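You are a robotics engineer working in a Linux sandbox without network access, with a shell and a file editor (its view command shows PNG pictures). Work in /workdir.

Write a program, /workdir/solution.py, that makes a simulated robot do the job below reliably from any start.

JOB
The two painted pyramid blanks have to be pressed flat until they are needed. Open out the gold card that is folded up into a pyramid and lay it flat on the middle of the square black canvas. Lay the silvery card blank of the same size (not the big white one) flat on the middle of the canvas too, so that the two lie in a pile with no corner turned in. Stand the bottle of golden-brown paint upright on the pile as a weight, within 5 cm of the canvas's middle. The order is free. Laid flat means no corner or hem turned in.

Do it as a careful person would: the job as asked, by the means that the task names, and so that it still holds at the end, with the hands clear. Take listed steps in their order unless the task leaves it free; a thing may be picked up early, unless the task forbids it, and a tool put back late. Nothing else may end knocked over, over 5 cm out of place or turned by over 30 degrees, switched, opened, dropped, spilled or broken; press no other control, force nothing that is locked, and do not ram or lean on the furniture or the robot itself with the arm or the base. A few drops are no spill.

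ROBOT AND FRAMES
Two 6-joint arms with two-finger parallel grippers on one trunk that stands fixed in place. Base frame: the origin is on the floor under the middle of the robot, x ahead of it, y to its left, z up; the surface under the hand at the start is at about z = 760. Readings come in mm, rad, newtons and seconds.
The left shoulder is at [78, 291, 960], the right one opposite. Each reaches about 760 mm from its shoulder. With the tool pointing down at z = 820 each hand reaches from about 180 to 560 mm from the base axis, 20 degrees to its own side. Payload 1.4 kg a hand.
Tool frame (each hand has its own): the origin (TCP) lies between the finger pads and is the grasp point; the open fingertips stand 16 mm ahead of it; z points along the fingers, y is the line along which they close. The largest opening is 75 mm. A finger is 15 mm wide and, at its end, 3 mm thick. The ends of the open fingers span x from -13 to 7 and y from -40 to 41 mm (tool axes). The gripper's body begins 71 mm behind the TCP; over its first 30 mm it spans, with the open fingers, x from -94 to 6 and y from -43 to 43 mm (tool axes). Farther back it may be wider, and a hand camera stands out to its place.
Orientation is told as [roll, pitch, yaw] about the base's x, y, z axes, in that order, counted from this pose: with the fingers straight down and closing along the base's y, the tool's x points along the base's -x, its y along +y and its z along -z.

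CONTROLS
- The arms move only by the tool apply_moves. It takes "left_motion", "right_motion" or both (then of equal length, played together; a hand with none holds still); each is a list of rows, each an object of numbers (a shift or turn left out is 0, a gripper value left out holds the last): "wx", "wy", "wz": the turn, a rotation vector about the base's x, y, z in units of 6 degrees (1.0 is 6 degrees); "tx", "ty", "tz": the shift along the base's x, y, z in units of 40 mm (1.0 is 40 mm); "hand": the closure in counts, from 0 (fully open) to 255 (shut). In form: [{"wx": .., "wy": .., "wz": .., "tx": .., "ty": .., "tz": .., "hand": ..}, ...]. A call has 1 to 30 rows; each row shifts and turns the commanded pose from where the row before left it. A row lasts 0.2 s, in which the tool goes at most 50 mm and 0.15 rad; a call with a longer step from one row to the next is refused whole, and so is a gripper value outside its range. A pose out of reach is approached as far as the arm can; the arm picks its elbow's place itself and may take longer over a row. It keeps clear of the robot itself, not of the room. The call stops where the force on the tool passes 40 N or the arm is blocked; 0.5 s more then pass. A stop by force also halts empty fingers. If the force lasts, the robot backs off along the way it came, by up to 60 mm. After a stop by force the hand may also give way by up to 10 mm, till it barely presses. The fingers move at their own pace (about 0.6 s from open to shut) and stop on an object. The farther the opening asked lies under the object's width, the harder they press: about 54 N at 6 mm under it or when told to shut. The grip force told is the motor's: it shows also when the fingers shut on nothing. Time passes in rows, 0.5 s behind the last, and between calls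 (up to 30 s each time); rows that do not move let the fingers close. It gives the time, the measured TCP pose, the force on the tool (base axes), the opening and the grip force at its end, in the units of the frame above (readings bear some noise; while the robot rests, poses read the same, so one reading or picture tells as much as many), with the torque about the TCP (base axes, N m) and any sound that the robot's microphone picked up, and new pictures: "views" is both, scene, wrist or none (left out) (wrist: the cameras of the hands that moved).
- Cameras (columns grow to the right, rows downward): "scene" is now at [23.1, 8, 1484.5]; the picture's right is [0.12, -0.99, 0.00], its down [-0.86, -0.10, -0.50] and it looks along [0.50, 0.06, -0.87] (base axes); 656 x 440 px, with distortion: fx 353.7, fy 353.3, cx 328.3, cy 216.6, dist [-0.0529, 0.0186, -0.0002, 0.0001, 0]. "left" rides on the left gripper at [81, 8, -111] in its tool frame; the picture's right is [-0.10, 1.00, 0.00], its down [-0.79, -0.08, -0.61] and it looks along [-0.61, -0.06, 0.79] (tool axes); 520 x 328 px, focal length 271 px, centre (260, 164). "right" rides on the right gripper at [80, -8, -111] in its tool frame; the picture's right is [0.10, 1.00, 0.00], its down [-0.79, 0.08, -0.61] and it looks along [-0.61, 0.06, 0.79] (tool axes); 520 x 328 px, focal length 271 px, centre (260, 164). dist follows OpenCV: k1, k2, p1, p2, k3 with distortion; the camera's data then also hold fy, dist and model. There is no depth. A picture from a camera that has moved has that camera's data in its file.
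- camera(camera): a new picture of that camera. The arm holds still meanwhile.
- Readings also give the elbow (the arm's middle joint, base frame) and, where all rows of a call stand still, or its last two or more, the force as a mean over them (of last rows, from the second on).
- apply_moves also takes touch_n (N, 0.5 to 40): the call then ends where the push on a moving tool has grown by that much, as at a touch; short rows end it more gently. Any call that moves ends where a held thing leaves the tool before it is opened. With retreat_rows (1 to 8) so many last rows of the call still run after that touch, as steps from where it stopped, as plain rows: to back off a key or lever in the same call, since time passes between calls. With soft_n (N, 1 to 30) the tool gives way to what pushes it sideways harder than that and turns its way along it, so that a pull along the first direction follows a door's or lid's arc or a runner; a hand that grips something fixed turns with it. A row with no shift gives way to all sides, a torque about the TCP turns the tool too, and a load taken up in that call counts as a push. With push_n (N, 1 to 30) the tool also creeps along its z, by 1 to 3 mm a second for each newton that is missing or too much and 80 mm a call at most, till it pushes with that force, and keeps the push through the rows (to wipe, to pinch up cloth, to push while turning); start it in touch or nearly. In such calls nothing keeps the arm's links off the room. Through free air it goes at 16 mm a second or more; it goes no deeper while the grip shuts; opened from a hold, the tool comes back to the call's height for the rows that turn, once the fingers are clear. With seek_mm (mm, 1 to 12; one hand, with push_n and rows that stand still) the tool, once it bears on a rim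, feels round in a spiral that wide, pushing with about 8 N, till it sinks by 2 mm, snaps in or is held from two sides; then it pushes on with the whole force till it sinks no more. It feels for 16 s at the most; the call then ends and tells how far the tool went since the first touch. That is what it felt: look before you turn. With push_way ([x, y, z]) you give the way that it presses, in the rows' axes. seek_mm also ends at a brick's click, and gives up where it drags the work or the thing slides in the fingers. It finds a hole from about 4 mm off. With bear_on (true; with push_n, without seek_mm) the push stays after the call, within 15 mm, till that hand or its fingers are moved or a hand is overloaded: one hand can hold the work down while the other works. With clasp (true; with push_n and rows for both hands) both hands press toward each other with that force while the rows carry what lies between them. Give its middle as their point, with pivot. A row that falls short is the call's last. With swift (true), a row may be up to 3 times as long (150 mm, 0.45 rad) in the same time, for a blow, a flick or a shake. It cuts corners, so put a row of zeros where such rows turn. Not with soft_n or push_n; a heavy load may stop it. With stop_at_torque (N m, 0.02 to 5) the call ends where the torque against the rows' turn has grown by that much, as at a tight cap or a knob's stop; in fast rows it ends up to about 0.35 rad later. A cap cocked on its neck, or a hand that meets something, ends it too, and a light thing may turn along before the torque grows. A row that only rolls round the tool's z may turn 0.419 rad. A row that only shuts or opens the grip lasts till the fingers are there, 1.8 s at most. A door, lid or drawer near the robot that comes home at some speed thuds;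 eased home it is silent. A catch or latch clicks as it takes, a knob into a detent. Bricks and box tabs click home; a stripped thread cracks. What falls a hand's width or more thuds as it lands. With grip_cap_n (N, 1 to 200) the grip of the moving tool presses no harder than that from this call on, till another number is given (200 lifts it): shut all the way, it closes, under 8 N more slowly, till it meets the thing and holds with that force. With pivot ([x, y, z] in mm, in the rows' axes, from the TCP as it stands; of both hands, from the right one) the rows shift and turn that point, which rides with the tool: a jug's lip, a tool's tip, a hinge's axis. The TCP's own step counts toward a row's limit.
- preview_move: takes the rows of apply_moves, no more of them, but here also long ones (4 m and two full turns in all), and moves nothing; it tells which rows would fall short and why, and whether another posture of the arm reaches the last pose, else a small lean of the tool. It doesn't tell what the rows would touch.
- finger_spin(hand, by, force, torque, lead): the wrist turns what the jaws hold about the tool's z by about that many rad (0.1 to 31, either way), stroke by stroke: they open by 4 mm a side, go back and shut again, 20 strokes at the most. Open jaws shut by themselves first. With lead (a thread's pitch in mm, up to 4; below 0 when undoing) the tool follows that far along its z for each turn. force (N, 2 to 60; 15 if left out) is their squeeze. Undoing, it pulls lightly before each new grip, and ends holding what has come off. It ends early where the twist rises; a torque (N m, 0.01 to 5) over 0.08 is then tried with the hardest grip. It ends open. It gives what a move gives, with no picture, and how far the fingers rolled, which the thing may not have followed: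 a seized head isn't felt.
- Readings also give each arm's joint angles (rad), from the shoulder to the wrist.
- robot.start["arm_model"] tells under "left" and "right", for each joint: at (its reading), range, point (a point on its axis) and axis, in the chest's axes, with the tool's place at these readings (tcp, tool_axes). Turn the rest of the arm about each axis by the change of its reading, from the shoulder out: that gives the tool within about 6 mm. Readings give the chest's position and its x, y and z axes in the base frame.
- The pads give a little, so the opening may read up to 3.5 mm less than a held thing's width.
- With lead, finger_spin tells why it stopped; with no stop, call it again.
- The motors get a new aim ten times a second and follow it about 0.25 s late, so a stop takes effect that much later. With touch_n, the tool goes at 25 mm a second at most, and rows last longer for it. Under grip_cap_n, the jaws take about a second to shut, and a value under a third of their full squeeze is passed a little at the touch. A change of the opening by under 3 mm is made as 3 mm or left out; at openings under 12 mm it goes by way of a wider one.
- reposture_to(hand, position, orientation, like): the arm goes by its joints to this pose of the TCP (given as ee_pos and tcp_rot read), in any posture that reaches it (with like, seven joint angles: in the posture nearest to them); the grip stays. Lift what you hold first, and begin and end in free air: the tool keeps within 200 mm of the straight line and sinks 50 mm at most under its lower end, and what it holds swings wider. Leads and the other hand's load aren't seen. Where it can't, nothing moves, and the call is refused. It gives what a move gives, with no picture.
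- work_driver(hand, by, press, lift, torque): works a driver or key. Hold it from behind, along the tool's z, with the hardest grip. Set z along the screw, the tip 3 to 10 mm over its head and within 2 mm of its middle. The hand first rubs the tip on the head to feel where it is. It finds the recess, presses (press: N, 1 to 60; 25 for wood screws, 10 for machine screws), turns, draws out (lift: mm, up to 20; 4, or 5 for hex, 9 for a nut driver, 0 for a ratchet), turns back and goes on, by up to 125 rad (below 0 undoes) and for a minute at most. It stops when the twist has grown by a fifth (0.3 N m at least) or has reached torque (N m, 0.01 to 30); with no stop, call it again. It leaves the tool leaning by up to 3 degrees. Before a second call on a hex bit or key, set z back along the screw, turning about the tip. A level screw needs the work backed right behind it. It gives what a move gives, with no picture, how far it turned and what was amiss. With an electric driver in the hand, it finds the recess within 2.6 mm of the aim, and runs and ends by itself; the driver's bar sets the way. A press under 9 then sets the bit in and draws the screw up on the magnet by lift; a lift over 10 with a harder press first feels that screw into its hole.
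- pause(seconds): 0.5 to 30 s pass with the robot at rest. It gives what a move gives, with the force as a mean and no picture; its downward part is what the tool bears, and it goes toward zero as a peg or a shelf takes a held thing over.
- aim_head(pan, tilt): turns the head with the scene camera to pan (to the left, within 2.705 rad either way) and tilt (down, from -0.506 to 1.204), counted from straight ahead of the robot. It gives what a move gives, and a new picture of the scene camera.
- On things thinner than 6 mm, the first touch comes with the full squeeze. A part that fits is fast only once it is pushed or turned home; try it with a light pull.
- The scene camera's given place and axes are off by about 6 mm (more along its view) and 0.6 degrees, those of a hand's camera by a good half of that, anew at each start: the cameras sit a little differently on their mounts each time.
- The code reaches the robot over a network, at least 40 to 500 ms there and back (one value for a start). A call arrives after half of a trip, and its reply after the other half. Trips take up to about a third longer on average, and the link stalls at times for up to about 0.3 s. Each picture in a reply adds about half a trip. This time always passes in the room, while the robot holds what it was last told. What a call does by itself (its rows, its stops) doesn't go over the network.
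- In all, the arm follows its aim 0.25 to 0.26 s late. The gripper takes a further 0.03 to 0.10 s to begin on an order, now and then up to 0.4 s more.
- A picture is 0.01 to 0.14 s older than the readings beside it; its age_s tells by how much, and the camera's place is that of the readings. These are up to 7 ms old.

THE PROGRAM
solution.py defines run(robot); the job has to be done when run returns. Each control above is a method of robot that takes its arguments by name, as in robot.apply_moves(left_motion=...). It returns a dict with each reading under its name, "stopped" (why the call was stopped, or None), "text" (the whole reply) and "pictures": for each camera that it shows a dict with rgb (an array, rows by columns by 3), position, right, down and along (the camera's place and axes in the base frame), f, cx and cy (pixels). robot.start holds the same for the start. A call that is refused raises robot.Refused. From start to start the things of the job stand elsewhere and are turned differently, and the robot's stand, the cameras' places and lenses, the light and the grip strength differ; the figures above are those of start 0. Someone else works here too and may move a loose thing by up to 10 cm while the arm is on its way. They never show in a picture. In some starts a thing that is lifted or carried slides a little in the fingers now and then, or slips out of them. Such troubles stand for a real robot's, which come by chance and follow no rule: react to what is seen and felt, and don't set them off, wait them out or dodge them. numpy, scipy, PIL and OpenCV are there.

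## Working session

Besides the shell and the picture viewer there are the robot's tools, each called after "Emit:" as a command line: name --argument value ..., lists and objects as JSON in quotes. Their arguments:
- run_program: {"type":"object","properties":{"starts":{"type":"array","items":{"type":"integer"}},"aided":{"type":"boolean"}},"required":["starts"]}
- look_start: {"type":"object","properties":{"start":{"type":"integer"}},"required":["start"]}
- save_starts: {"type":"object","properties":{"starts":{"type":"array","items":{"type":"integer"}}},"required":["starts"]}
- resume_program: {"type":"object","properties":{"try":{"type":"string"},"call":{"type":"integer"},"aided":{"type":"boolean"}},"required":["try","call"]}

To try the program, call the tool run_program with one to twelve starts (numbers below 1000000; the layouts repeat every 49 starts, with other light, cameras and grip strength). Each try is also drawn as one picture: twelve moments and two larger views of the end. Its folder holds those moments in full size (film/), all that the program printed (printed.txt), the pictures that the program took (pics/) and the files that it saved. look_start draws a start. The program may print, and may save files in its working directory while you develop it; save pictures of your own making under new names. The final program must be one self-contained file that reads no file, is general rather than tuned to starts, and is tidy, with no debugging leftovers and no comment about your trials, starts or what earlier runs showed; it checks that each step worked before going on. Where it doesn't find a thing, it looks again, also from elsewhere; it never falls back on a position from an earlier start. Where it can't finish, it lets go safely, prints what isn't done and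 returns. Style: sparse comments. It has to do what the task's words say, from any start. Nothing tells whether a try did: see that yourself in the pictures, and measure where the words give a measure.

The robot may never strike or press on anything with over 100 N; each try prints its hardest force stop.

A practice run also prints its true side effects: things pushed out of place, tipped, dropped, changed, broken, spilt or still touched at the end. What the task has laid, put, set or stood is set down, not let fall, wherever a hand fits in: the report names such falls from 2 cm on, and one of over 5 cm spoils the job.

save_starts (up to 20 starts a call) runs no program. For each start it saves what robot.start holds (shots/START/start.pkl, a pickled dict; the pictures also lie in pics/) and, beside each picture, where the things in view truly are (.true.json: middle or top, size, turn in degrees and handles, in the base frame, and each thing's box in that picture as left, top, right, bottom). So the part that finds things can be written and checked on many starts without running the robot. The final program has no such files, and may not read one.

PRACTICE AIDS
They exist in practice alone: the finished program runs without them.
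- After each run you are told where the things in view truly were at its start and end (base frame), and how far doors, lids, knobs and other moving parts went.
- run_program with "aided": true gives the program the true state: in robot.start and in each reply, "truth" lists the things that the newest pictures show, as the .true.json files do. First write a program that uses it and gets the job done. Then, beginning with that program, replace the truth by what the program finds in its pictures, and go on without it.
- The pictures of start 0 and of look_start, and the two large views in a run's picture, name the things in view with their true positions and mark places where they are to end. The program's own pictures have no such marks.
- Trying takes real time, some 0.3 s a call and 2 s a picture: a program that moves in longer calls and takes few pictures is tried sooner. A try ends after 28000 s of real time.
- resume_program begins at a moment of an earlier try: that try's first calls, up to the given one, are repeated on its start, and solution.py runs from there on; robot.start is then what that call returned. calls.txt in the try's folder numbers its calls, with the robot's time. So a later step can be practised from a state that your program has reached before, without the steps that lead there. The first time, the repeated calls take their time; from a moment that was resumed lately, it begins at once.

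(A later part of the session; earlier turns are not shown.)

Emit:
run_program --starts '[275,276,277,278,279,280,281,282,285,286,287,538]'

```text
start 275: the program ran to its end; ended at 209 s after 110 calls; force stops 0; side effects: none; picture: runs/095_start275/film.png
truly, at the start (base frame, mm): folded gold pyramid middle [726.0, 42.0, 792.0], its own corners [[603.0, 50.0, 767.0], [603.0, 41.0, 767.0], [789.0, -68.0, 762.0], [795.0, 148.0, 762.0]], 73% lying open; middle of the canvas top [351.0, 2.0, 775.0], turned -29.0 degrees; top silver blank middle [672.0, 39.0, 764.0], its own corners [[774.0, -99.0, 764.0], [828.0, 110.0, 761.0], [615.0, 164.0, 767.0], [558.0, -41.0, 766.0]], 100% lying open; gold paint bottle middle [582.0, -251.0, 807.0], turned 47.0 degrees; black canvas panel middle [351.0, 2.0, 768.0], turned -29.0 degrees; gold paint cap middle [582.0, -251.0, 849.0], turned 47.0 degrees
truly, at the end (base frame, mm): folded gold pyramid middle [356.0, 5.0, 777.0], its own corners [[188.0, -12.0, 779.0], [343.0, -163.0, 779.0], [493.0, -9.0, 782.0], [340.0, 142.0, 781.0]], 100% lying open; middle of the canvas top [351.0, 2.0, 775.0], turned -29.0 degrees; top silver blank middle [344.0, -8.0, 777.0], its own corners [[515.0, -23.0, 777.0], [394.0, 157.0, 777.0], [213.0, 32.0, 778.0], [329.0, -147.0, 779.0]], 100% lying open; gold paint bottle middle [338.0, 7.0, 824.0], turned 88.0 degrees; dial middle [290.0, -570.0, 808.0], turned to 0.0 degrees (shut 0.0, open 355.0); kitchen timer middle [290.0, -570.0, 777.0], turned 100.0 degrees; small spray bottle middle [310.0, -720.0, 872.0], turned 110.0 degrees; brush rinsing jar middle [450.0, -600.0, 807.0], turned 90.0 degrees; strip of clear tape middle [423.0, 722.0, 809.0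], its own corners [[451.0, 715.0, 808.0], [450.0, 734.0, 808.0], [394.0, 730.0, 810.0], [395.0, 711.0, 810.0]], 100% lying open; dish of white glue middle [515.0, 625.0, 774.0], turned 90.0 degrees; dish of gold paint middle [590.0, -480.0, 774.0], turned 90.0 degrees; big white pyramid blank middle [564.0, 336.0, 761.0], its own corners [[425.0, 494.0, 762.0], [361.0, 234.0, 761.0], [656.0, 186.0, 764.0], [698.0, 445.0, 765.0]], 100% lying open; tape rail middle [405.0, 770.0, 785.0], turned 90.0 degrees
truly, parts that move: dial turns from 0 (shut) to 355 (open) degrees: 0 at the start, 0 to 0 on the way, 0 at the end
Done.

start 276: the program ran to its end; ended at 252 s after 135 calls; force stops 0; side effects: none; picture: runs/095_start276/film.png
truly, at the start (base frame, mm): folded gold pyramid middle [676.0, 92.0, 792.0], its own corners [[553.0, 100.0, 767.0], [553.0, 91.0, 767.0], [739.0, -18.0, 762.0], [745.0, 198.0, 762.0]], 73% lying open; middle of the canvas top [276.0, 74.0, 775.0], turned 77.0 degrees; top silver blank middle [622.0, 89.0, 764.0], its own corners [[724.0, -49.0, 764.0], [778.0, 160.0, 761.0], [565.0, 214.0, 767.0], [508.0, 9.0, 766.0]], 100% lying open; gold paint bottle middle [410.0, -191.0, 807.0], turned 68.0 degrees; gold paint cap middle [410.0, -191.0, 849.0], turned 68.0 degrees; black canvas panel middle [276.0, 74.0, 768.0], turned 77.0 degrees; big white pyramid blank middle [514.0, 386.0, 761.0], its own corners [[375.0, 544.0, 762.0], [311.0, 284.0, 761.0], [606.0, 236.0, 764.0], [648.0, 495.0, 765.0]], 100% lying open; dish of gold paint middle [540.0, -430.0, 774.0], turned 90.0 degrees
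truly, at the end (base frame, mm): folded gold pyramid middle [261.0, 79.0, 777.0], its own corners [[95.0, 57.0, 780.0], [254.0, -89.0, 780.0], [399.0, 70.0, 780.0], [240.0, 215.0, 781.0]], 100% lying open; middle of the canvas top [276.0, 74.0, 775.0], turned 77.0 degrees; top silver blank middle [266.0, 62.0, 777.0], its own corners [[435.0, 88.0, 777.0], [274.0, 233.0, 777.0], [129.0, 68.0, 778.0], [284.0, -77.0, 779.0]], 100% lying open; gold paint bottle middle [270.0, 70.0, 824.0], turned 111.0 degrees; dial middle [240.0, -520.0, 808.0], turned to 0.0 degrees (shut 0.0, open 355.0); small spray bottle trigger middle [271.0, -699.0, 940.0], turned to -0.0 degrees (shut 0.0, open 20.0); small spray bottle middle [260.0, -670.0, 872.0], turned 110.0 degrees; kitchen timer middle [240.0, -520.0, 777.0], turned 100.0 degrees; brush rinsing jar middle [400.0, -550.0, 807.0], turned 90.0 degrees; big white pyramid blank middle [514.0, 386.0, 761.0], its own corners [[375.0, 544.0, 762.0], [311.0, 284.0, 761.0], [606.0, 236.0, 764.0], [648.0, 495.0, 765.0]], 100% lying open; dish of gold paint middle [540.0, -430.0, 774.0], turned 90.0 degrees; dish of white glue middle [465.0, 675.0, 774.0], turned 90.0 degrees; sponge middle [500.0, -660.0, 775.0]; gold paint cap middle [270.0, 70.0, 866.0], turned 111.0 degrees
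truly, parts that move: dial turns from 0 (shut) to 355 (open) degrees: 0 at the start, 0 to 0 on the way, 0 at the end; small spray bottle trigger turns from 0 (shut) to 20 (open) degrees: -0 at the start, -0 to -0 on the way, -0 at the end
Done.

start 277: the program ran to its end; ended at 212 s after 116 calls; force stops 0; side effects: none; picture: runs/095_start277/film.png
truly, at the start (base frame, mm): folded gold pyramid middle [726.0, 142.0, 792.0], its own corners [[603.0, 150.0, 767.0], [603.0, 141.0, 767.0], [789.0, 32.0, 762.0], [795.0, 248.0, 762.0]], 73% lying open; middle of the canvas top [361.0, -39.0, 775.0], turned 105.0 degrees; top silver blank middle [672.0, 139.0, 764.0], its own corners [[774.0, 1.0, 764.0], [828.0, 210.0, 761.0], [615.0, 264.0, 767.0], [558.0, 59.0, 766.0]], 100% lying open; gold paint bottle middle [622.0, -183.0, 807.0], turned -152.0 degrees; black canvas panel middle [361.0, -39.0, 768.0], turned 105.0 degrees; gold paint cap middle [622.0, -183.0, 849.0], turned -152.0 degrees; dial middle [290.0, -470.0, 808.0], turned to 0.0 degrees (shut 0.0, open 355.0); kitchen timer middle [290.0, -470.0, 777.0], turned 100.0 degrees; brush rinsing jar middle [450.0, -500.0, 807.0], turned 90.0 degrees; dish of gold paint middle [590.0, -380.0, 774.0], turned 90.0 degrees
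truly, at the end (base frame, mm): folded gold pyramid middle [355.0, -31.0, 777.0], its own corners [[196.0, 24.0, 780.0], [273.0, -178.0, 780.0], [474.0, -101.0, 781.0], [397.0, 100.0, 781.0]], 100% lying open; middle of the canvas top [361.0, -39.0, 775.0], turned 105.0 degrees; top silver blank middle [350.0, -51.0, 777.0], its own corners [[509.0, -115.0, 777.0], [445.0, 92.0, 777.0], [236.0, 25.0, 778.0], [294.0, -180.0, 779.0]], 100% lying open; gold paint bottle middle [347.0, -40.0, 824.0], turned -122.0 degrees; small spray bottle trigger middle [321.0, -649.0, 940.0], turned to -0.0 degrees (shut 0.0, open 20.0); dial middle [290.0, -470.0, 808.0], turned to 0.0 degrees (shut 0.0, open 355.0); small spray bottle middle [310.0, -620.0, 872.0], turned 110.0 degrees; kitchen timer middle [290.0, -470.0, 777.0], turned 100.0 degrees; brush rinsing jar middle [450.0, -500.0, 807.0], turned 90.0 degrees; big white pyramid blank middle [564.0, 436.0, 761.0], its own corners [[425.0, 594.0, 762.0], [361.0, 334.0, 761.0], [656.0, 286.0, 764.0], [698.0, 545.0, 765.0]], 100% lying open; sponge middle [550.0, -610.0, 775.0]; dish of gold paint middle [590.0, -380.0, 774.0], turned 90.0 degrees
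truly, parts that move: dial turns from 0 (shut) to 355 (open) degrees: 0 at the start, 0 to 0 on the way, 0 at the end; small spray bottle trigger turns from 0 (shut) to 20 (open) degrees: -0 at the start, -0 to -0 on the way, -0 at the end
Done.

start 278: the program ran to its end; ended at 263 s after 147 calls; force stops 0; side effects: none; picture: runs/095_start278/film.png
truly, at the start (base frame, mm): folded gold pyramid middle [676.0, 92.0, 792.0], its own corners [[553.0, 100.0, 767.0], [553.0, 91.0, 767.0], [739.0, -18.0, 762.0], [745.0, 198.0, 762.0]], 73% lying open; middle of the canvas top [296.0, 40.0, 775.0], turned 17.0 degrees; top silver blank middle [622.0, 89.0, 764.0], its own corners [[724.0, -49.0, 764.0], [778.0, 160.0, 761.0], [565.0, 213.0, 767.0], [508.0, 9.0, 766.0]], 100% lying open; gold paint bottle middle [464.0, -186.0, 807.0], turned 70.0 degrees; gold paint cap middle [464.0, -186.0, 849.0], turned 70.0 degrees; black canvas panel middle [296.0, 40.0, 768.0], turned 17.0 degrees; big white pyramid blank middle [514.0, 386.0, 761.0], its own corners [[376.0, 544.0, 762.0], [311.0, 284.0, 761.0], [606.0, 236.0, 764.0], [648.0, 495.0, 765.0]], 100% lying open; dish of gold paint middle [540.0, -430.0, 774.0], turned 90.0 degrees
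truly, at the end (base frame, mm): folded gold pyramid middle [297.0, 44.0, 778.0], its own corners [[130.0, 29.0, 780.0], [283.0, -124.0, 780.0], [434.0, 29.0, 781.0], [282.0, 181.0, 782.0]], 100% lying open; middle of the canvas top [296.0, 40.0, 775.0], turned 17.0 degrees; top silver blank middle [292.0, 33.0, 776.0], its own corners [[462.0, 57.0, 777.0], [303.0, 204.0, 777.0], [155.0, 41.0, 779.0], [309.0, -107.0, 779.0]], 100% lying open; gold paint bottle middle [293.0, 28.0, 824.0], turned 110.0 degrees; dial middle [240.0, -520.0, 808.0], turned to 0.0 degrees (shut 0.0, open 355.0); small spray bottle trigger middle [270.0, -699.0, 940.0], turned to -0.0 degrees (shut 0.0, open 20.0); kitchen timer middle [240.0, -520.0, 777.0], turned 100.0 degrees; small spray bottle middle [260.0, -670.0, 872.0], turned 110.0 degrees; brush rinsing jar middle [400.0, -550.0, 807.0], turned 90.0 degrees; dish of gold paint middle [540.0, -430.0, 774.0], turned 90.0 degrees; big white pyramid blank middle [514.0, 386.0, 761.0], its own corners [[376.0, 544.0, 762.0], [311.0, 284.0, 761.0], [606.0, 236.0, 764.0], [648.0, 495.0, 765.0]], 100% lying open; dish of white glue middle [465.0, 675.0, 774.0], turned 90.0 degrees; sponge middle [500.0, -660.0, 775.0]
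truly, parts that move: dial turns from 0 (shut) to 355 (open) degrees: 0 at the start, 0 to 0 on the way, 0 at the end; small spray bottle trigger turns from 0 (shut) to 20 (open) degrees: -0 at the start, -0 to -0 on the way, -0 at the end
Done.

start 279: the program ran to its end; ended at 263 s after 127 calls; force stops 0; side effects: none; picture: runs/095_start279/film.png
truly, at the start (base frame, mm): folded gold pyramid middle [726.0, 142.0, 792.0], its own corners [[603.0, 150.0, 767.0], [603.0, 141.0, 767.0], [789.0, 32.0, 762.0], [795.0, 248.0, 762.0]], 73% lying open; middle of the canvas top [399.0, 41.0, 775.0], turned -4.0 degrees; top silver blank middle [672.0, 139.0, 764.0], its own corners [[774.0, 1.0, 764.0], [828.0, 210.0, 761.0], [615.0, 263.0, 767.0], [558.0, 59.0, 766.0]], 100% lying open; gold paint bottle middle [619.0, -212.0, 807.0], turned -139.0 degrees; black canvas panel middle [399.0, 41.0, 768.0], turned -4.0 degrees; gold paint cap middle [619.0, -212.0, 849.0], turned -139.0 degrees; dial middle [290.0, -470.0, 808.0], turned to 0.0 degrees (shut 0.0, open 355.0); kitchen timer middle [290.0, -470.0, 777.0], turned 100.0 degrees
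truly, at the end (base frame, mm): folded gold pyramid middle [402.0, 46.0, 778.0], its own corners [[251.0, 120.0, 780.0], [302.0, -90.0, 780.0], [511.0, -38.0, 782.0], [461.0, 171.0, 781.0]], 100% lying open; middle of the canvas top [399.0, 41.0, 775.0], turned -4.0 degrees; top silver blank middle [389.0, 30.0, 776.0], its own corners [[542.0, -48.0, 777.0], [496.0, 164.0, 777.0], [282.0, 116.0, 778.0], [322.0, -93.0, 779.0]], 100% lying open; gold paint bottle middle [383.0, 47.0, 824.0], turned -102.0 degrees; small spray bottle trigger middle [320.0, -649.0, 940.0], turned to -0.0 degrees (shut 0.0, open 20.0); dial middle [290.0, -470.0, 808.0], turned to 0.0 degrees (shut 0.0, open 355.0); small spray bottle middle [310.0, -620.0, 872.0], turned 110.0 degrees; kitchen timer middle [290.0, -470.0, 777.0], turned 100.0 degrees; brush rinsing jar middle [450.0, -500.0, 807.0], turned 90.0 degrees; big white pyramid blank middle [564.0, 436.0, 761.0], its own corners [[426.0, 594.0, 762.0], [361.0, 334.0, 761.0], [656.0, 286.0, 764.0], [698.0, 545.0, 765.0]], 100% lying open; sponge middle [550.0, -610.0, 775.0]; dish of gold paint middle [590.0, -380.0, 774.0], turned 90.0 degrees
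truly, parts that move: dial turns from 0 (shut) to 355 (open) degrees: 0 at the start, 0 to 0 on the way, 0 at the end; small spray bottle trigger turns from 0 (shut) to 20 (open) degrees: -0 at the start, -0 to -0 on the way, -0 at the end
Done.

start 280: the program ran to its end; ended at 250 s after 145 calls; force stops 0; side effects: none; picture: runs/095_start280/film.png
truly, at the start (base frame, mm): folded gold pyramid middle [726.0, 192.0, 792.0], its own corners [[603.0, 200.0, 767.0], [603.0, 191.0, 767.0], [789.0, 82.0, 762.0], [795.0, 298.0, 762.0]], 73% lying open; middle of the canvas top [376.0, 106.0, 775.0], turned 15.0 degrees; top silver blank middle [672.0, 189.0, 764.0], its own corners [[774.0, 51.0, 764.0], [828.0, 260.0, 761.0], [615.0, 313.0, 767.0], [558.0, 109.0, 766.0]], 100% lying open; gold paint bottle middle [523.0, -167.0, 807.0], turned -68.0 degrees; black canvas panel middle [376.0, 106.0, 768.0], turned 15.0 degrees; gold paint cap middle [523.0, -167.0, 849.0], turned -68.0 degrees; dial middle [290.0, -420.0, 808.0], turned to 0.0 degrees (shut 0.0, open 355.0); kitchen timer middle [290.0, -420.0, 777.0], turned 100.0 degrees; big white pyramid blank middle [564.0, 486.0, 761.0], its own corners [[426.0, 644.0, 762.0], [361.0, 384.0, 761.0], [656.0, 336.0, 764.0], [698.0, 595.0, 765.0]], 100% lying open
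truly, at the end (base frame, mm): folded gold pyramid middle [379.0, 105.0, 777.0], its own corners [[213.0, 133.0, 777.0], [322.0, -53.0, 779.0], [507.0, 56.0, 782.0], [399.0, 241.0, 781.0]], 100% lying open; middle of the canvas top [376.0, 106.0, 775.0], turned 15.0 degrees; top silver blank middle [372.0, 100.0, 777.0], its own corners [[529.0, 30.0, 777.0], [472.0, 239.0, 778.0], [261.0, 180.0, 778.0], [312.0, -27.0, 779.0]], 100% lying open; gold paint bottle middle [365.0, 113.0, 824.0], turned -29.0 degrees; small spray bottle trigger middle [320.0, -599.0, 940.0], turned to -0.0 degrees (shut 0.0, open 20.0); small spray bottle middle [310.0, -570.0, 872.0], turned 110.0 degrees; dial middle [290.0, -420.0, 808.0], turned to 0.0 degrees (shut 0.0, open 355.0); kitchen timer middle [290.0, -420.0, 777.0], turned 100.0 degrees; brush rinsing jar middle [450.0, -450.0, 807.0], turned 90.0 degrees; gold paint cap middle [365.0, 113.0, 866.0], turned -29.0 degrees; sponge middle [550.0, -560.0, 775.0]; big white pyramid blank middle [564.0, 486.0, 761.0], its own corners [[426.0, 644.0, 762.0], [361.0, 384.0, 761.0], [656.0, 336.0, 764.0], [698.0, 595.0, 765.0]], 100% lying open
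truly, parts that move: dial turns from 0 (shut) to 355 (open) degrees: 0 at the start, 0 to 0 on the way, 0 at the end; small spray bottle trigger turns from 0 (shut) to 20 (open) degrees: -0 at the start, -0 to -0 on the way, -0 at the end
Trouble: the bottle was not brought all the way
Done.

start 281: the program ran to its end; ended at 241 s after 120 calls; force stops 0; side effects: none; picture: runs/095_start281/film.png
truly, at the start (base frame, mm): folded gold pyramid middle [726.0, 42.0, 792.0], its own corners [[603.0, 50.0, 767.0], [603.0, 41.0, 767.0], [789.0, -68.0, 762.0], [795.0, 148.0, 762.0]], 73% lying open; middle of the canvas top [355.0, 28.0, 775.0], turned -91.0 degrees; top silver blank middle [672.0, 39.0, 764.0], its own corners [[774.0, -99.0, 764.0], [828.0, 110.0, 761.0], [615.0, 164.0, 767.0], [558.0, -41.0, 766.0]], 100% lying open; gold paint bottle middle [628.0, -379.0, 807.0], turned 157.0 degrees; black canvas panel middle [355.0, 28.0, 768.0], turned -91.0 degrees; gold paint cap middle [628.0, -379.0, 849.0], turned 157.0 degrees
truly, at the end (base frame, mm): folded gold pyramid middle [361.0, 39.0, 778.0], its own corners [[194.0, 60.0, 780.0], [311.0, -122.0, 780.0], [492.0, -5.0, 782.0], [375.0, 176.0, 781.0]], 100% lying open; middle of the canvas top [355.0, 28.0, 775.0], turned -91.0 degrees; top silver blank middle [353.0, 27.0, 776.0], its own corners [[522.0, -1.0, 777.0], [416.0, 187.0, 777.0], [226.0, 77.0, 778.0], [327.0, -110.0, 779.0]], 100% lying open; gold paint bottle middle [340.0, 40.0, 824.0], turned -147.0 degrees; dial middle [290.0, -570.0, 808.0], turned to 0.0 degrees (shut 0.0, open 355.0); kitchen timer middle [290.0, -570.0, 777.0], turned 100.0 degrees; small spray bottle trigger middle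 [321.0, -749.0, 940.0], turned to -0.0 degrees (shut 0.0, open 20.0); small spray bottle middle [310.0, -720.0, 872.0], turned 110.0 degrees; brush rinsing jar middle [450.0, -600.0, 807.0], turned 90.0 degrees; strip of clear tape middle [423.0, 722.0, 809.0], its own corners [[451.0, 715.0, 808.0], [450.0, 734.0, 808.0], [394.0, 730.0, 810.0], [395.0, 711.0, 810.0]], 100% lying open; dish of white glue middle [515.0, 625.0, 774.0], turned 90.0 degrees; big white pyramid blank middle [564.0, 336.0, 761.0], its own corners [[425.0, 494.0, 762.0], [361.0, 234.0, 761.0], [656.0, 186.0, 764.0], [698.0, 445.0, 765.0]], 100% lying open; tape rail middle [405.0, 770.0, 785.0], turned 90.0 degrees; dish of gold paint middle [590.0, -480.0, 774.0], turned 90.0 degrees
truly, parts that move: dial turns from 0 (shut) to 355 (open) degrees: 0 at the start, 0 to 0 on the way, 0 at the end; small spray bottle trigger turns from 0 (shut) to 20 (open) degrees: -0 at the start, -0 to -0 on the way, -0 at the end
Done.

start 282: the program ran to its end; ended at 220 s after 128 calls; force stops 0; side effects: none; picture: runs/095_start282/film.png
truly, at the start (base frame, mm): folded gold pyramid middle [726.0, 142.0, 792.0], its own corners [[603.0, 150.0, 767.0], [603.0, 141.0, 767.0], [789.0, 32.0, 762.0], [795.0, 248.0, 762.0]], 73% lying open; middle of the canvas top [369.0, 81.0, 775.0], turned -33.0 degrees; top silver blank middle [672.0, 139.0, 764.0], its own corners [[774.0, 1.0, 764.0], [828.0, 210.0, 761.0], [615.0, 263.0, 767.0], [558.0, 59.0, 766.0]], 100% lying open; gold paint bottle middle [756.0, -197.0, 807.0], turned -9.0 degrees; black canvas panel middle [369.0, 81.0, 768.0], turned -33.0 degrees; dial middle [290.0, -470.0, 808.0], turned to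 0.0 degrees (shut 0.0, open 355.0)
truly, at the end (base frame, mm): folded gold pyramid middle [371.0, 76.0, 778.0], its own corners [[208.0, 34.0, 779.0], [384.0, -91.0, 780.0], [509.0, 84.0, 781.0], [334.0, 209.0, 781.0]], 100% lying open; middle of the canvas top [369.0, 81.0, 775.0], turned -33.0 degrees; top silver blank middle [374.0, 64.0, 776.0], its own corners [[544.0, 82.0, 777.0], [391.0, 235.0, 778.0], [237.0, 78.0, 778.0], [385.0, -76.0, 779.0]], 100% lying open; gold paint bottle middle [371.0, 59.0, 824.0], turned 33.0 degrees; small spray bottle trigger middle [320.0, -649.0, 940.0], turned to -0.0 degrees (shut 0.0, open 20.0); dial middle [290.0, -470.0, 808.0], turned to 0.0 degrees (shut 0.0, open 355.0); small spray bottle middle [310.0, -620.0, 872.0], turned 110.0 degrees; kitchen timer middle [290.0, -470.0, 777.0], turned 100.0 degrees; brush rinsing jar middle [450.0, -500.0, 807.0], turned 90.0 degrees; big white pyramid blank middle [564.0, 436.0, 761.0], its own corners [[426.0, 594.0, 762.0], [361.0, 334.0, 761.0], [656.0, 286.0, 764.0], [698.0, 545.0, 765.0]], 100% lying open; sponge middle [550.0, -610.0, 775.0]; dish of gold paint middle [590.0, -380.0, 774.0], turned 90.0 degrees
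truly, parts that move: dial turns from 0 (shut) to 355 (open) degrees: 0 at the start, 0 to 0 on the way, 0 at the end; small spray bottle trigger turns from 0 (shut) to 20 (open) degrees: -0 at the start, -0 to -0 on the way, -0 at the end
Done.

start 285: the program ran to its end; ended at 268 s after 143 calls; force stops 0; side effects: none; picture: runs/095_start285/film.png
truly, at the start (base frame, mm): folded gold pyramid middle [676.0, 92.0, 792.0], its own corners [[553.0, 100.0, 767.0], [553.0, 91.0, 767.0], [739.0, -18.0, 762.0], [745.0, 198.0, 762.0]], 73% lying open; middle of the canvas top [318.0, 4.0, 775.0], turned 28.0 degrees; top silver blank middle [622.0, 89.0, 764.0], its own corners [[724.0, -49.0, 764.0], [778.0, 160.0, 761.0], [565.0, 214.0, 767.0], [508.0, 9.0, 766.0]], 100% lying open; gold paint bottle middle [433.0, -305.0, 807.0], turned 132.0 degrees; gold paint cap middle [433.0, -305.0, 849.0], turned 132.0 degrees; black canvas panel middle [318.0, 4.0, 768.0], turned 28.0 degrees; dial middle [240.0, -520.0, 808.0], turned to 0.0 degrees (shut 0.0, open 355.0); kitchen timer middle [240.0, -520.0, 777.0], turned 100.0 degrees; dish of gold paint middle [540.0, -430.0, 774.0], turned 90.0 degrees
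truly, at the end (base frame, mm): folded gold pyramid middle [312.0, 4.0, 777.0], its own corners [[144.0, -8.0, 779.0], [295.0, -163.0, 780.0], [449.0, -13.0, 782.0], [299.0, 142.0, 780.0]], 100% lying open; middle of the canvas top [318.0, 4.0, 775.0], turned 28.0 degrees; top silver blank middle [305.0, -4.0, 776.0], its own corners [[476.0, -18.0, 777.0], [354.0, 161.0, 778.0], [174.0, 35.0, 778.0], [291.0, -143.0, 779.0]], 100% lying open; gold paint bottle middle [303.0, 9.0, 824.0], turned -177.0 degrees; dial middle [240.0, -520.0, 808.0], turned to 0.0 degrees (shut 0.0, open 355.0); kitchen timer middle [240.0, -520.0, 777.0], turned 100.0 degrees; small spray bottle middle [260.0, -670.0, 872.0], turned 110.0 degrees; brush rinsing jar middle [400.0, -550.0, 807.0], turned 90.0 degrees; dish of gold paint middle [540.0, -430.0, 774.0], turned 90.0 degrees; big white pyramid blank middle [514.0, 386.0, 761.0], its own corners [[375.0, 544.0, 762.0], [311.0, 284.0, 761.0], [606.0, 236.0, 764.0], [648.0, 495.0, 765.0]], 100% lying open; dish of white glue middle [465.0, 675.0, 774.0], turned 90.0 degrees; sponge middle [500.0, -660.0, 775.0]
truly, parts that move: dial turns from 0 (shut) to 355 (open) degrees: 0 at the start, 0 to 0 on the way, 0 at the end
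Done.

start 286: the program ran to its end; ended at 230 s after 129 calls; force stops 0; side effects: none; picture: runs/095_start286/film.png
truly, at the start (base frame, mm): folded gold pyramid middle [726.0, 142.0, 792.0], its own corners [[603.0, 150.0, 767.0], [603.0, 141.0, 767.0], [789.0, 32.0, 762.0], [795.0, 248.0, 762.0]], 73% lying open; middle of the canvas top [367.0, -34.0, 775.0], turned 57.0 degrees; top silver blank middle [672.0, 139.0, 764.0], its own corners [[774.0, 1.0, 764.0], [828.0, 210.0, 761.0], [615.0, 264.0, 767.0], [558.0, 59.0, 766.0]], 100% lying open; gold paint bottle middle [557.0, -285.0, 807.0], turned -9.0 degrees; black canvas panel middle [367.0, -34.0, 768.0], turned 57.0 degrees; gold paint cap middle [557.0, -285.0, 849.0], turned -9.0 degrees; dial middle [290.0, -470.0, 808.0], turned to 0.0 degrees (shut 0.0, open 355.0); kitchen timer middle [290.0, -470.0, 777.0], turned 100.0 degrees
truly, at the end (base frame, mm): folded gold pyramid middle [369.0, -30.0, 777.0], its own corners [[209.0, -81.0, 776.0], [391.0, -197.0, 778.0], [506.0, -15.0, 781.0], [325.0, 100.0, 782.0]], 100% lying open; middle of the canvas top [367.0, -34.0, 775.0], turned 57.0 degrees; top silver blank middle [360.0, -37.0, 777.0], its own corners [[530.0, -53.0, 777.0], [410.0, 127.0, 778.0], [229.0, 3.0, 778.0], [343.0, -176.0, 779.0]], 100% lying open; gold paint bottle middle [366.0, -50.0, 824.0], turned 32.0 degrees; small spray bottle trigger middle [321.0, -649.0, 940.0], turned to -0.0 degrees (shut 0.0, open 20.0); dial middle [290.0, -470.0, 808.0], turned to 0.0 degrees (shut 0.0, open 355.0); small spray bottle middle [310.0, -620.0, 872.0], turned 110.0 degrees; kitchen timer middle [290.0, -470.0, 777.0], turned 100.0 degrees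; brush rinsing jar middle [450.0, -500.0, 807.0], turned 90.0 degrees; big white pyramid blank middle [564.0, 436.0, 761.0], its own corners [[425.0, 594.0, 762.0], [361.0, 334.0, 761.0], [656.0, 286.0, 764.0], [698.0, 545.0, 765.0]], 100% lying open; sponge middle [550.0, -610.0, 775.0]; dish of gold paint middle [590.0, -380.0, 774.0], turned 90.0 degrees
truly, parts that move: dial turns from 0 (shut) to 355 (open) degrees: 0 at the start, 0 to 0 on the way, 0 at the end; small spray bottle trigger turns from 0 (shut) to 20 (open) degrees: -0 at the start, -0 to -0 on the way, -0 at the end
Done.

start 287: the program ran to its end; ended at 230 s after 120 calls; force stops 0; side effects: none; picture: runs/095_start287/film.png
truly, at the start (base frame, mm): folded gold pyramid middle [726.0, 142.0, 792.0], its own corners [[603.0, 150.0, 767.0], [603.0, 141.0, 767.0], [789.0, 32.0, 762.0], [795.0, 248.0, 762.0]], 73% lying open; middle of the canvas top [375.0, 6.0, 775.0], turned -153.0 degrees; top silver blank middle [672.0, 139.0, 764.0], its own corners [[774.0, 1.0, 764.0], [828.0, 210.0, 761.0], [615.0, 263.0, 767.0], [558.0, 59.0, 766.0]], 100% lying open; gold paint bottle middle [502.0, -239.0, 807.0], turned -176.0 degrees; black canvas panel middle [375.0, 6.0, 768.0], turned -153.0 degrees; gold paint cap middle [502.0, -239.0, 849.0], turned -176.0 degrees; dial middle [290.0, -470.0, 808.0], turned to 0.0 degrees (shut 0.0, open 355.0); kitchen timer middle [290.0, -470.0, 777.0], turned 100.0 degrees
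truly, at the end (base frame, mm): folded gold pyramid middle [375.0, 5.0, 777.0], its own corners [[209.0, -18.0, 776.0], [369.0, -163.0, 778.0], [513.0, -3.0, 782.0], [353.0, 141.0, 781.0]], 100% lying open; middle of the canvas top [375.0, 6.0, 775.0], turned -153.0 degrees; top silver blank middle [360.0, 1.0, 777.0], its own corners [[527.0, -35.0, 777.0], [430.0, 158.0, 778.0], [235.0, 57.0, 778.0], [327.0, -135.0, 780.0]], 100% lying open; gold paint bottle middle [363.0, 7.0, 824.0], turned -136.0 degrees; small spray bottle trigger middle [320.0, -649.0, 940.0], turned to -0.0 degrees (shut 0.0, open 20.0); dial middle [290.0, -470.0, 808.0], turned to 0.0 degrees (shut 0.0, open 355.0); small spray bottle middle [310.0, -620.0, 872.0], turned 110.0 degrees; kitchen timer middle [290.0, -470.0, 777.0], turned 100.0 degrees; brush rinsing jar middle [450.0, -500.0, 807.0], turned 90.0 degrees; big white pyramid blank middle [564.0, 436.0, 761.0], its own corners [[426.0, 594.0, 762.0], [361.0, 334.0, 761.0], [656.0, 286.0, 764.0], [698.0, 545.0, 765.0]], 100% lying open; sponge middle [550.0, -610.0, 775.0]; dish of gold paint middle [590.0, -380.0, 774.0], turned 90.0 degrees
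truly, parts that move: dial turns from 0 (shut) to 355 (open) degrees: 0 at the start, 0 to 0 on the way, 0 at the end; small spray bottle trigger turns from 0 (shut) to 20 (open) degrees: -0 at the start, -0 to -0 on the way, -0 at the end
Done.

start 538: the program ran to its end; ended at 235 s after 118 calls; force stops 0; side effects: none; picture: runs/095_start538/film.png
truly, at the start (base frame, mm): folded gold pyramid middle [625.0, 260.0, 792.0], its own corners [[532.0, 179.0, 767.0], [539.0, 172.0, 767.0], [747.0, 227.0, 762.0], [599.0, 384.0, 762.0]], 73% lying open; middle of the canvas top [447.0, -100.0, 775.0], turned -15.0 degrees; top silver blank middle [590.0, 220.0, 764.0], its own corners [[759.0, 194.0, 764.0], [649.0, 381.0, 761.0], [461.0, 268.0, 767.0], [565.0, 82.0, 766.0]], 100% lying open; gold paint bottle middle [736.0, -203.0, 807.0], turned -180.0 degrees; black canvas panel middle [447.0, -100.0, 768.0], turned -15.0 degrees; big white pyramid blank middle [303.0, 353.0, 761.0], its own corners [[93.0, 367.0, 762.0], [231.0, 138.0, 761.0], [474.0, 313.0, 764.0], [320.0, 525.0, 765.0]], 100% lying open
truly, at the end (base frame, mm): folded gold pyramid middle [454.0, -97.0, 777.0], its own corners [[351.0, -230.0, 776.0], [567.0, -222.0, 778.0], [559.0, -7.0, 780.0], [343.0, -15.0, 782.0]], 100% lying open; middle of the canvas top [447.0, -100.0, 775.0], turned -15.0 degrees; top silver blank middle [440.0, -107.0, 777.0], its own corners [[608.0, -73.0, 777.0], [441.0, 64.0, 778.0], [303.0, -107.0, 778.0], [465.0, -245.0, 780.0]], 100% lying open; gold paint bottle middle [449.0, -104.0, 824.0], turned -161.0 degrees; big white pyramid blank middle [303.0, 353.0, 761.0], its own corners [[93.0, 367.0, 762.0], [231.0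, 138.0, 761.0], [474.0, 313.0, 764.0], [320.0, 525.0, 765.0]], 100% lying open; dish of white glue middle [64.0, 523.0, 774.0], turned 135.0 degrees; gold paint cap middle [449.0, -104.0, 866.0], turned -161.0 degrees
truly, parts that move: dial turns from 0 (shut) to 355 (open) degrees: 0 at the start, 0 to 0 on the way, 0 at the end; small spray bottle trigger turns from 0 (shut) to 20 (open) degrees: -0 at the start, -0 to -0 on the way, -0 at the end
Done.
```

```bash
cd /workdir && cmp solution.py view/final_v11.py && echo same && wc solution.py && ls runs/095_start280/ && cat runs/095_start280/printed.txt && cat runs/095_start280/calls.txt | tail -60
```

```text
same
 1580  9467 78353 solution.py
calls.txt
film
film.png
pics
printed.txt
solution.py
Trouble: the bottle was not brought all the way
Done.
86 149.0 s aim_head
87 149.2 s camera
88 154.9 s apply_moves
89 156.8 s apply_moves
90 158.0 s apply_moves
91 159.0 s apply_moves
92 159.9 s apply_moves
93 160.8 s apply_moves
94 161.6 s apply_moves
95 162.4 s apply_moves
96 163.4 s apply_moves
97 167.9 s apply_moves
98 170.2 s apply_moves
99 171.2 s apply_moves
100 173.4 s apply_moves
101 174.4 s apply_moves
102 176.3 s apply_moves
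103 177.4 s apply_moves
104 179.9 s apply_moves
105 181.5 s apply_moves
106 184.4 s apply_moves
107 186.0 s apply_moves
108 187.6 s apply_moves
109 192.1 s apply_moves
110 193.2 s aim_head
111 193.3 s camera
112 198.7 s apply_moves
113 200.6 s apply_moves
114 201.8 s apply_moves
115 202.8 s apply_moves
116 203.7 s apply_moves
117 204.5 s apply_moves
118 205.3 s apply_moves
119 206.2 s apply_moves
120 207.2 s apply_moves
121 208.2 s apply_moves
122 212.2 s apply_moves
123 214.5 s apply_moves
124 215.5 s apply_moves
125 217.5 s apply_moves
126 218.6 s apply_moves
127 220.4 s apply_moves
128 221.4 s apply_moves
129 224.1 s apply_moves
130 225.7 s apply_moves
131 231.5 s apply_moves
132 232.3 s apply_moves
133 233.2 s apply_moves
134 234.0 s apply_moves
135 234.8 s apply_moves
136 235.6 s apply_moves
137 236.8 s apply_moves
138 237.9 s apply_moves
139 238.9 s apply_moves
140 240.3 s apply_moves
141 241.7 s apply_moves
142 243.3 s apply_moves
143 249.0 s apply_moves
144 250.1 s aim_head
145 250.2 s camera
```

```bash
cd /workdir && sed -n 1,330p solution.py
```

```text
"""Presses the two pyramid blanks flat on the canvas, under the paint bottle.

The gold pyramid stands on the silver blank, so both are drawn onto the canvas together by the silver one's corner.
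There the pyramid is pressed open, the cards are slid to the middle, and the bottle is stood on them.
Each step is chosen from a new look at the table. Lengths are in mm; angles are in degrees, except those of joints.
"""
from collections import namedtuple
from contextlib import suppress
from functools import cached_property
from itertools import cycle, product

import cv2
import numpy as np
from scipy.spatial.transform import Rotation

UP = np.array([0.0, 0.0, 1.0])
TOOL_DOWN = np.diag([-1.0, 1.0, -1.0])
JOINTS = [0, 1, 3, 4, 5, 6]
FRICTION_LAG = np.array([4, 15, 8, 6, 6, 5]) / 1000
SHUT = 255


class Trouble(Exception):
    """A step cannot be done."""


def rot(vector):
    return Rotation.from_rotvec(vector).as_matrix()


def rotvec(matrix):
    return Rotation.from_matrix(matrix).as_rotvec()


def rot_z(degrees):
    return rot(np.multiply.outer(np.radians(degrees), UP))


def heading(degrees):
    return rot_z(degrees)[:, 0]


def azimuth(vector):
    return np.degrees(np.arctan2(vector[1], vector[0]))


def wrap(degrees, period=360.0):
    return (degrees + period / 2) % period - period / 2


def at_height(point, z):
    return np.array([point[0], point[1], z], float)


def flat_distance(a, b):
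    return float(np.hypot(a[0] - b[0], a[1] - b[1]))


def shortfall(values, wanted):
    return np.maximum(wanted - values, 0)


def capped(vector, length):
    return vector * length / max(np.linalg.norm(vector), length)


def tool(az, tilt, roll=0.0):
    """Fingers leaning by tilt towards az; roll +90 puts the camera on their left."""
    return rot_z(az) @ rot([0, -np.radians(tilt), 0]) @ TOOL_DOWN @ rot_z(roll)


def between(first, final, count):
    """Orientations evenly spread from one to another."""
    return rot(np.linspace(0, 1, count)[:, None] * rotvec(final @ first.T)) @ first


def counts(opening):
    return int(round(SHUT * (1 - opening / 75)))


class Arm:
    """One arm's kinematics, and the pose that it was last told."""

    def __init__(self, start, side):
        model = start["arm_model"][side]
        origin, axes = np.array(start["chest position"]), np.array(start["chest axes"])
        self.side = side
        self.zero = np.array(model["at"])[JOINTS]
        self.limits = np.array(model["range"])[JOINTS]
        self.points = np.array(model["point"])[JOINTS] @ axes + origin
        self.axes = np.array(model["axis"])[JOINTS] @ axes
        self.axes /= np.linalg.norm(self.axes, axis=1)[:, None]
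        self.tcp = np.array(model["tcp"]) @ axes + origin
        self.frame = Rotation.from_matrix((np.array(model["tool_axes"]) @ axes).T).as_matrix()
        self.sync(start)

    def chain(self, q):
        turns = rot(self.axes * (np.asarray(q) - self.zero)[:, None])
        R, shift, points, axes = np.eye(3), np.zeros(3), [], []
        for point, axis, turn in zip(self.points, self.axes, turns):
            points.append(R @ point + shift)
            axes.append(R @ axis)
            shift = shift + R @ (point - turn @ point)
            R = R @ turn
        return R @ self.tcp + shift, R @ self.frame, np.array(points), np.array(axes)

    def pose(self, q=None):
        return self.chain(self.q if q is None else q)[:2]

    def track(self, p, R, q, margin=0.04):
        """Joint angles for the pose, found from q on, and what they miss it by."""
        for _ in range(40):
            now, frame, points, axes = self.chain(q)
            error = np.r_[p - now, 200 * rotvec(R @ frame.T)]
            if np.linalg.norm(error) < 0.1:
                break
            jac = np.r_[np.cross(axes, now - points).T, 200 * axes.T]
            step = np.linalg.solve(jac.T @ jac + 50 * np.eye(6), jac.T @ error)
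            step *= min(1, 0.5 / max(abs(step).max(), 1e-9))
            before, q = q, np.clip(q + step, self.limits[:, 0] + margin, self.limits[:, 1] - margin)
            if abs(q - before).max() < 1e-4:
                break
        return q, np.linalg.norm(error)

    def solve(self, p, R):
        """Joint angles for the pose, or None."""
        swing = -np.radians(self.bearing(p - 150 * R[:, 2]))
        for roll in (0.0, 1.5, -1.5):
            q, miss = self.track(p, R, np.array([swing, 0.6, 1.5, 0.5, 1.57, roll]))
            if miss < 1:
                return q
        return None

    def leeway(self, q):
        return min((q - self.limits[:, 0]).min(), (self.limits[:, 1] - q).min())

    def bearing(self, point):
        return azimuth(point - self.points[0])

    def points_over(self, point, z):
        """Points over this one at a height of at least z, each nearer to the shoulder."""
        return [at_height(point - back * heading(self.bearing(point)), max(point[2], z)) for back in (0, 25, 50)]

    def measured(self, reply):
        angles = Rotation.from_euler("xyz", reply[self.side + "_tcp_rot"])
        return np.array(reply[self.side + "_ee_pos"]), angles.as_matrix() @ TOOL_DOWN

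    def sync(self, reply):
        self.told = self.measured(reply)
        self.q = self.track(*self.told, np.array(reply[self.side + "_joint angles"])[JOINTS], 0)[0]
        self.lead = np.zeros(6)

    def line(self, p, R=None, step=30.0, q=None):
        """Joint angles along a straight move, or None where it leaves the reach."""
        q = self.q if q is None else q
        p0, R0 = self.pose(q)
        turn = np.zeros(3) if R is None else rotvec(R @ R0.T)
        count = int(max(np.linalg.norm(p - p0) / step, np.linalg.norm(turn) / min(0.1, step / 200))) + 1
        path = []
        for share in np.arange(1, count + 1) / count:
            q, miss = self.track(p0 + share * (p - p0), rot(share * turn) @ R0, q)
            if miss > 2:
                return None
            path.append(q)
        return path

    def swing(self, goal, q=None):
        """Joint angles along a move by the joints."""
        q = self.q if q is None else q
        fine = [q + s * (goal - q) for s in np.linspace(0, 1, 13)]
        poses = [self.pose(each) for each in fine]
        rows = max(max(np.linalg.norm(b[0] - a[0]) / 36, np.linalg.norm(rotvec(b[1] @ a[1].T)) / 0.11)
                   for a, b in zip(poses, poses[1:]))
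        count = int(12 * rows) + 1
        return [q + (i + 1) / count * (goal - q) for i in range(count)]

    def row(self, q, gain):
        """The next row, leading each joint by the lag that its friction causes."""
        self.lead = np.clip(self.lead + gain * (q - self.q), -FRICTION_LAG, FRICTION_LAG)
        self.q = q
        p, R = self.pose(q + self.lead)
        shift, turn = capped(p - self.told[0], 49), capped(rotvec(R @ self.told[1].T), 0.147)
        self.told = self.told[0] + shift, rot(turn) @ self.told[1]
        values = np.r_[shift / 40, np.degrees(turn) / 6]
        return dict(zip(("tx", "ty", "tz", "wx", "wy", "wz"), map(float, values)))


class Body:
    """Plays joint paths on the robot and keeps its latest reply."""

    def __init__(self, robot):
        self.robot, self.reply = robot, robot.start
        self.left, self.right = Arm(robot.start, "left"), Arm(robot.start, "right")

    def play(self, paths, hand=None, rest=0, views=None, gain=4, **options):
        """True if the paths were played to their ends."""
        if any(path is None for path in paths.values()):
            raise Trouble("a pose is out of reach")
        length = max(map(len, paths.values())) + rest
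        for first in range(0, length, 30):
            call = dict(options)
            for arm, path in paths.items():
                rows = [arm.row(path[min(i, len(path) - 1)], gain) for i in range(first, min(first + 30, length))]
                if hand is not None:
                    rows[0]["hand"] = hand
                call[arm.side + "_motion"] = rows
            if views and first + 30 >= length:
                call["views"] = views
            try:
                self.reply = self.robot.apply_moves(**call)
                stopped = self.reply["stopped"] or "out of reach" in self.reply["text"]
            except self.robot.Refused:
                stopped = True
            if stopped:
                self.left.sync(self.reply)
                self.right.sync(self.reply)
                return False
        return True

    def slide(self, arm, p, R=None, step=30.0, **options):
        return self.play({arm: arm.line(p, R, step)}, **options)

    def shift(self, arm, by, step=30.0, **options):
        return self.slide(arm, arm.pose()[0] + by, None, step, **options)

    def settle(self, arm, p):
        """Nudges the hand till it reads at p, without the lead for friction, which overshoots in small moves."""
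        for _ in range(8):
            miss = p - arm.measured(self.reply)[0]
            if np.linalg.norm(miss) < 2.5 or not self.shift(arm, capped(miss, 8), gain=0):
                break

    def grip(self, arm, hand, rest=3, **options):
        return self.play({arm: [arm.q]}, hand, rest, **options)

    def opening(self, arm):
        return self.reply[arm.side + "_opening"]


class View:
    """A picture with its camera."""

    def __init__(self, picture, shift=(0, 0, 0)):
        self.rgb = picture["rgb"].astype(np.float32)
        self.origin = np.array(picture["position"], float) + shift
        self.axes = np.array([picture["right"], picture["down"], picture["along"]], float)
        self.focal = np.array([picture["f"], picture.get("fy", picture["f"])])
        self.centre = np.array([picture["cx"], picture["cy"]]) - 0.5
        self.k1, self.k2 = picture.get("dist", (0, 0))[:2]
        self.black = max(1.1 * np.percentile(self.rgb[..., 0], 10), 60)

    def bulge(self, xy):
        r2 = np.minimum((xy ** 2).sum(-1, keepdims=True), 2)
        return 1 + r2 * (self.k1 + r2 * self.k2)

    def project(self, points):
        local = (points - self.origin) @ self.axes.T
        xy = local[..., :2] / np.maximum(local[..., 2:], 1)
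        return xy * self.bulge(xy) * self.focal + self.centre

    def ray(self, pixels):
        seen = xy = (np.asarray(pixels, float) - self.centre) / self.focal
        for _ in range(5):
            xy = seen / self.bulge(xy)
        return xy @ self.axes[:2] + self.axes[2]

    def hit(self, pixels, z):
        ray = self.ray(pixels)
        return self.origin + ray * (z - self.origin[2]) / ray[..., 2:]

    def mask(self, *shapes, margin=1):
        """1 where the convex faces of the shapes show, else 0."""
        mask = np.zeros(self.rgb.shape[:2], np.float32)
        for faces in shapes:
            for face in np.int32(self.project(faces).round()).reshape(-1, faces.shape[-2], 2):
                cv2.fillConvexPoly(mask, face, 1)
        return cv2.dilate(mask, np.ones((2 * margin + 1,) * 2))

    def channel(self, weights, blur=0.7):
        return cv2.GaussianBlur(self.rgb @ np.float32(weights), (0, 0), blur)


RED, GREEN, BLUE = np.eye(3)


def sample(image, pixels):
    flat = np.float32(pixels).reshape(-1, 2)
    padded = np.resize(flat, (-(-len(flat) // 1024), 1024, 2))
    values = cv2.remap(image, padded, None, cv2.INTER_LINEAR, borderMode=cv2.BORDER_REPLICATE)
    return values.reshape(-1, *image.shape[2:])[:len(flat)].reshape(pixels.shape[:-1] + image.shape[2:])


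def grid(*axes):
    return np.stack(np.meshgrid(*axes, indexing="ij"), -1).reshape(-1, len(axes))


def find_corner(view, corner, diagonal):
    """Pixel of a light card's square corner near where it is expected, or None."""
    light = view.channel(GREEN)
    pixel = view.project(corner)
    edges = [view.project(corner + 50 * heading(diagonal + turn)) - pixel for turn in (45, -45)]
    angles = [np.arctan2(e[1], e[0]) for e in edges]
    inward = np.sign(np.sin(angles[1] - angles[0]))
    steps = np.linspace(4, 44, 11)[:, None]
    for reach, pitch, gap, fan in ((75, 2.5, 2.5, 13), (3, 0.5, 1.2, 41)):
        spots = pixel + grid(*[np.arange(-reach, reach + pitch, pitch)] * 2)
        scores = []
        for angle, side in zip(angles, (inward, -inward)):
            turned = angle + np.linspace(-0.3, 0.3, fan)
            along = np.stack([np.cos(turned), np.sin(turned)], -1)[:, None]
            across = side * gap * along[..., ::-1] * [-1, 1]
            points = spots[:, None, None] + steps * along
            step = sample(light, points + across) - sample(light, points - across)
            scores.append(np.tanh(step / 70).mean(-1).max(-1))
        best = np.argmax(scores[0] + scores[1])
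        pixel = spots[best]
    return pixel if min(scores[0][best], scores[1][best]) > 0.2 else None


def find_fingertip(view, tip, knuckle):
    """Pixel of the dark fingertip near where it is expected, or None."""
    red = view.channel(RED)
    (u, v), root = np.round(view.project(tip)).astype(int), np.round(view.project(knuckle)).astype(int)
    left, top = u - 40, v - 22
    window = red[top:root[1] + 10, left:u + 30]
    dark, ground = np.percentile(window[-20:], 15), np.percentile(window[:10], 20)
    if ground < dark + 50:
        return None
    _, labels = cv2.connectedComponents(np.uint8(window < 0.6 * dark + 0.4 * ground))
    finger = np.bincount(labels[-20:].ravel(), minlength=2)[1:].argmax() + 1
```

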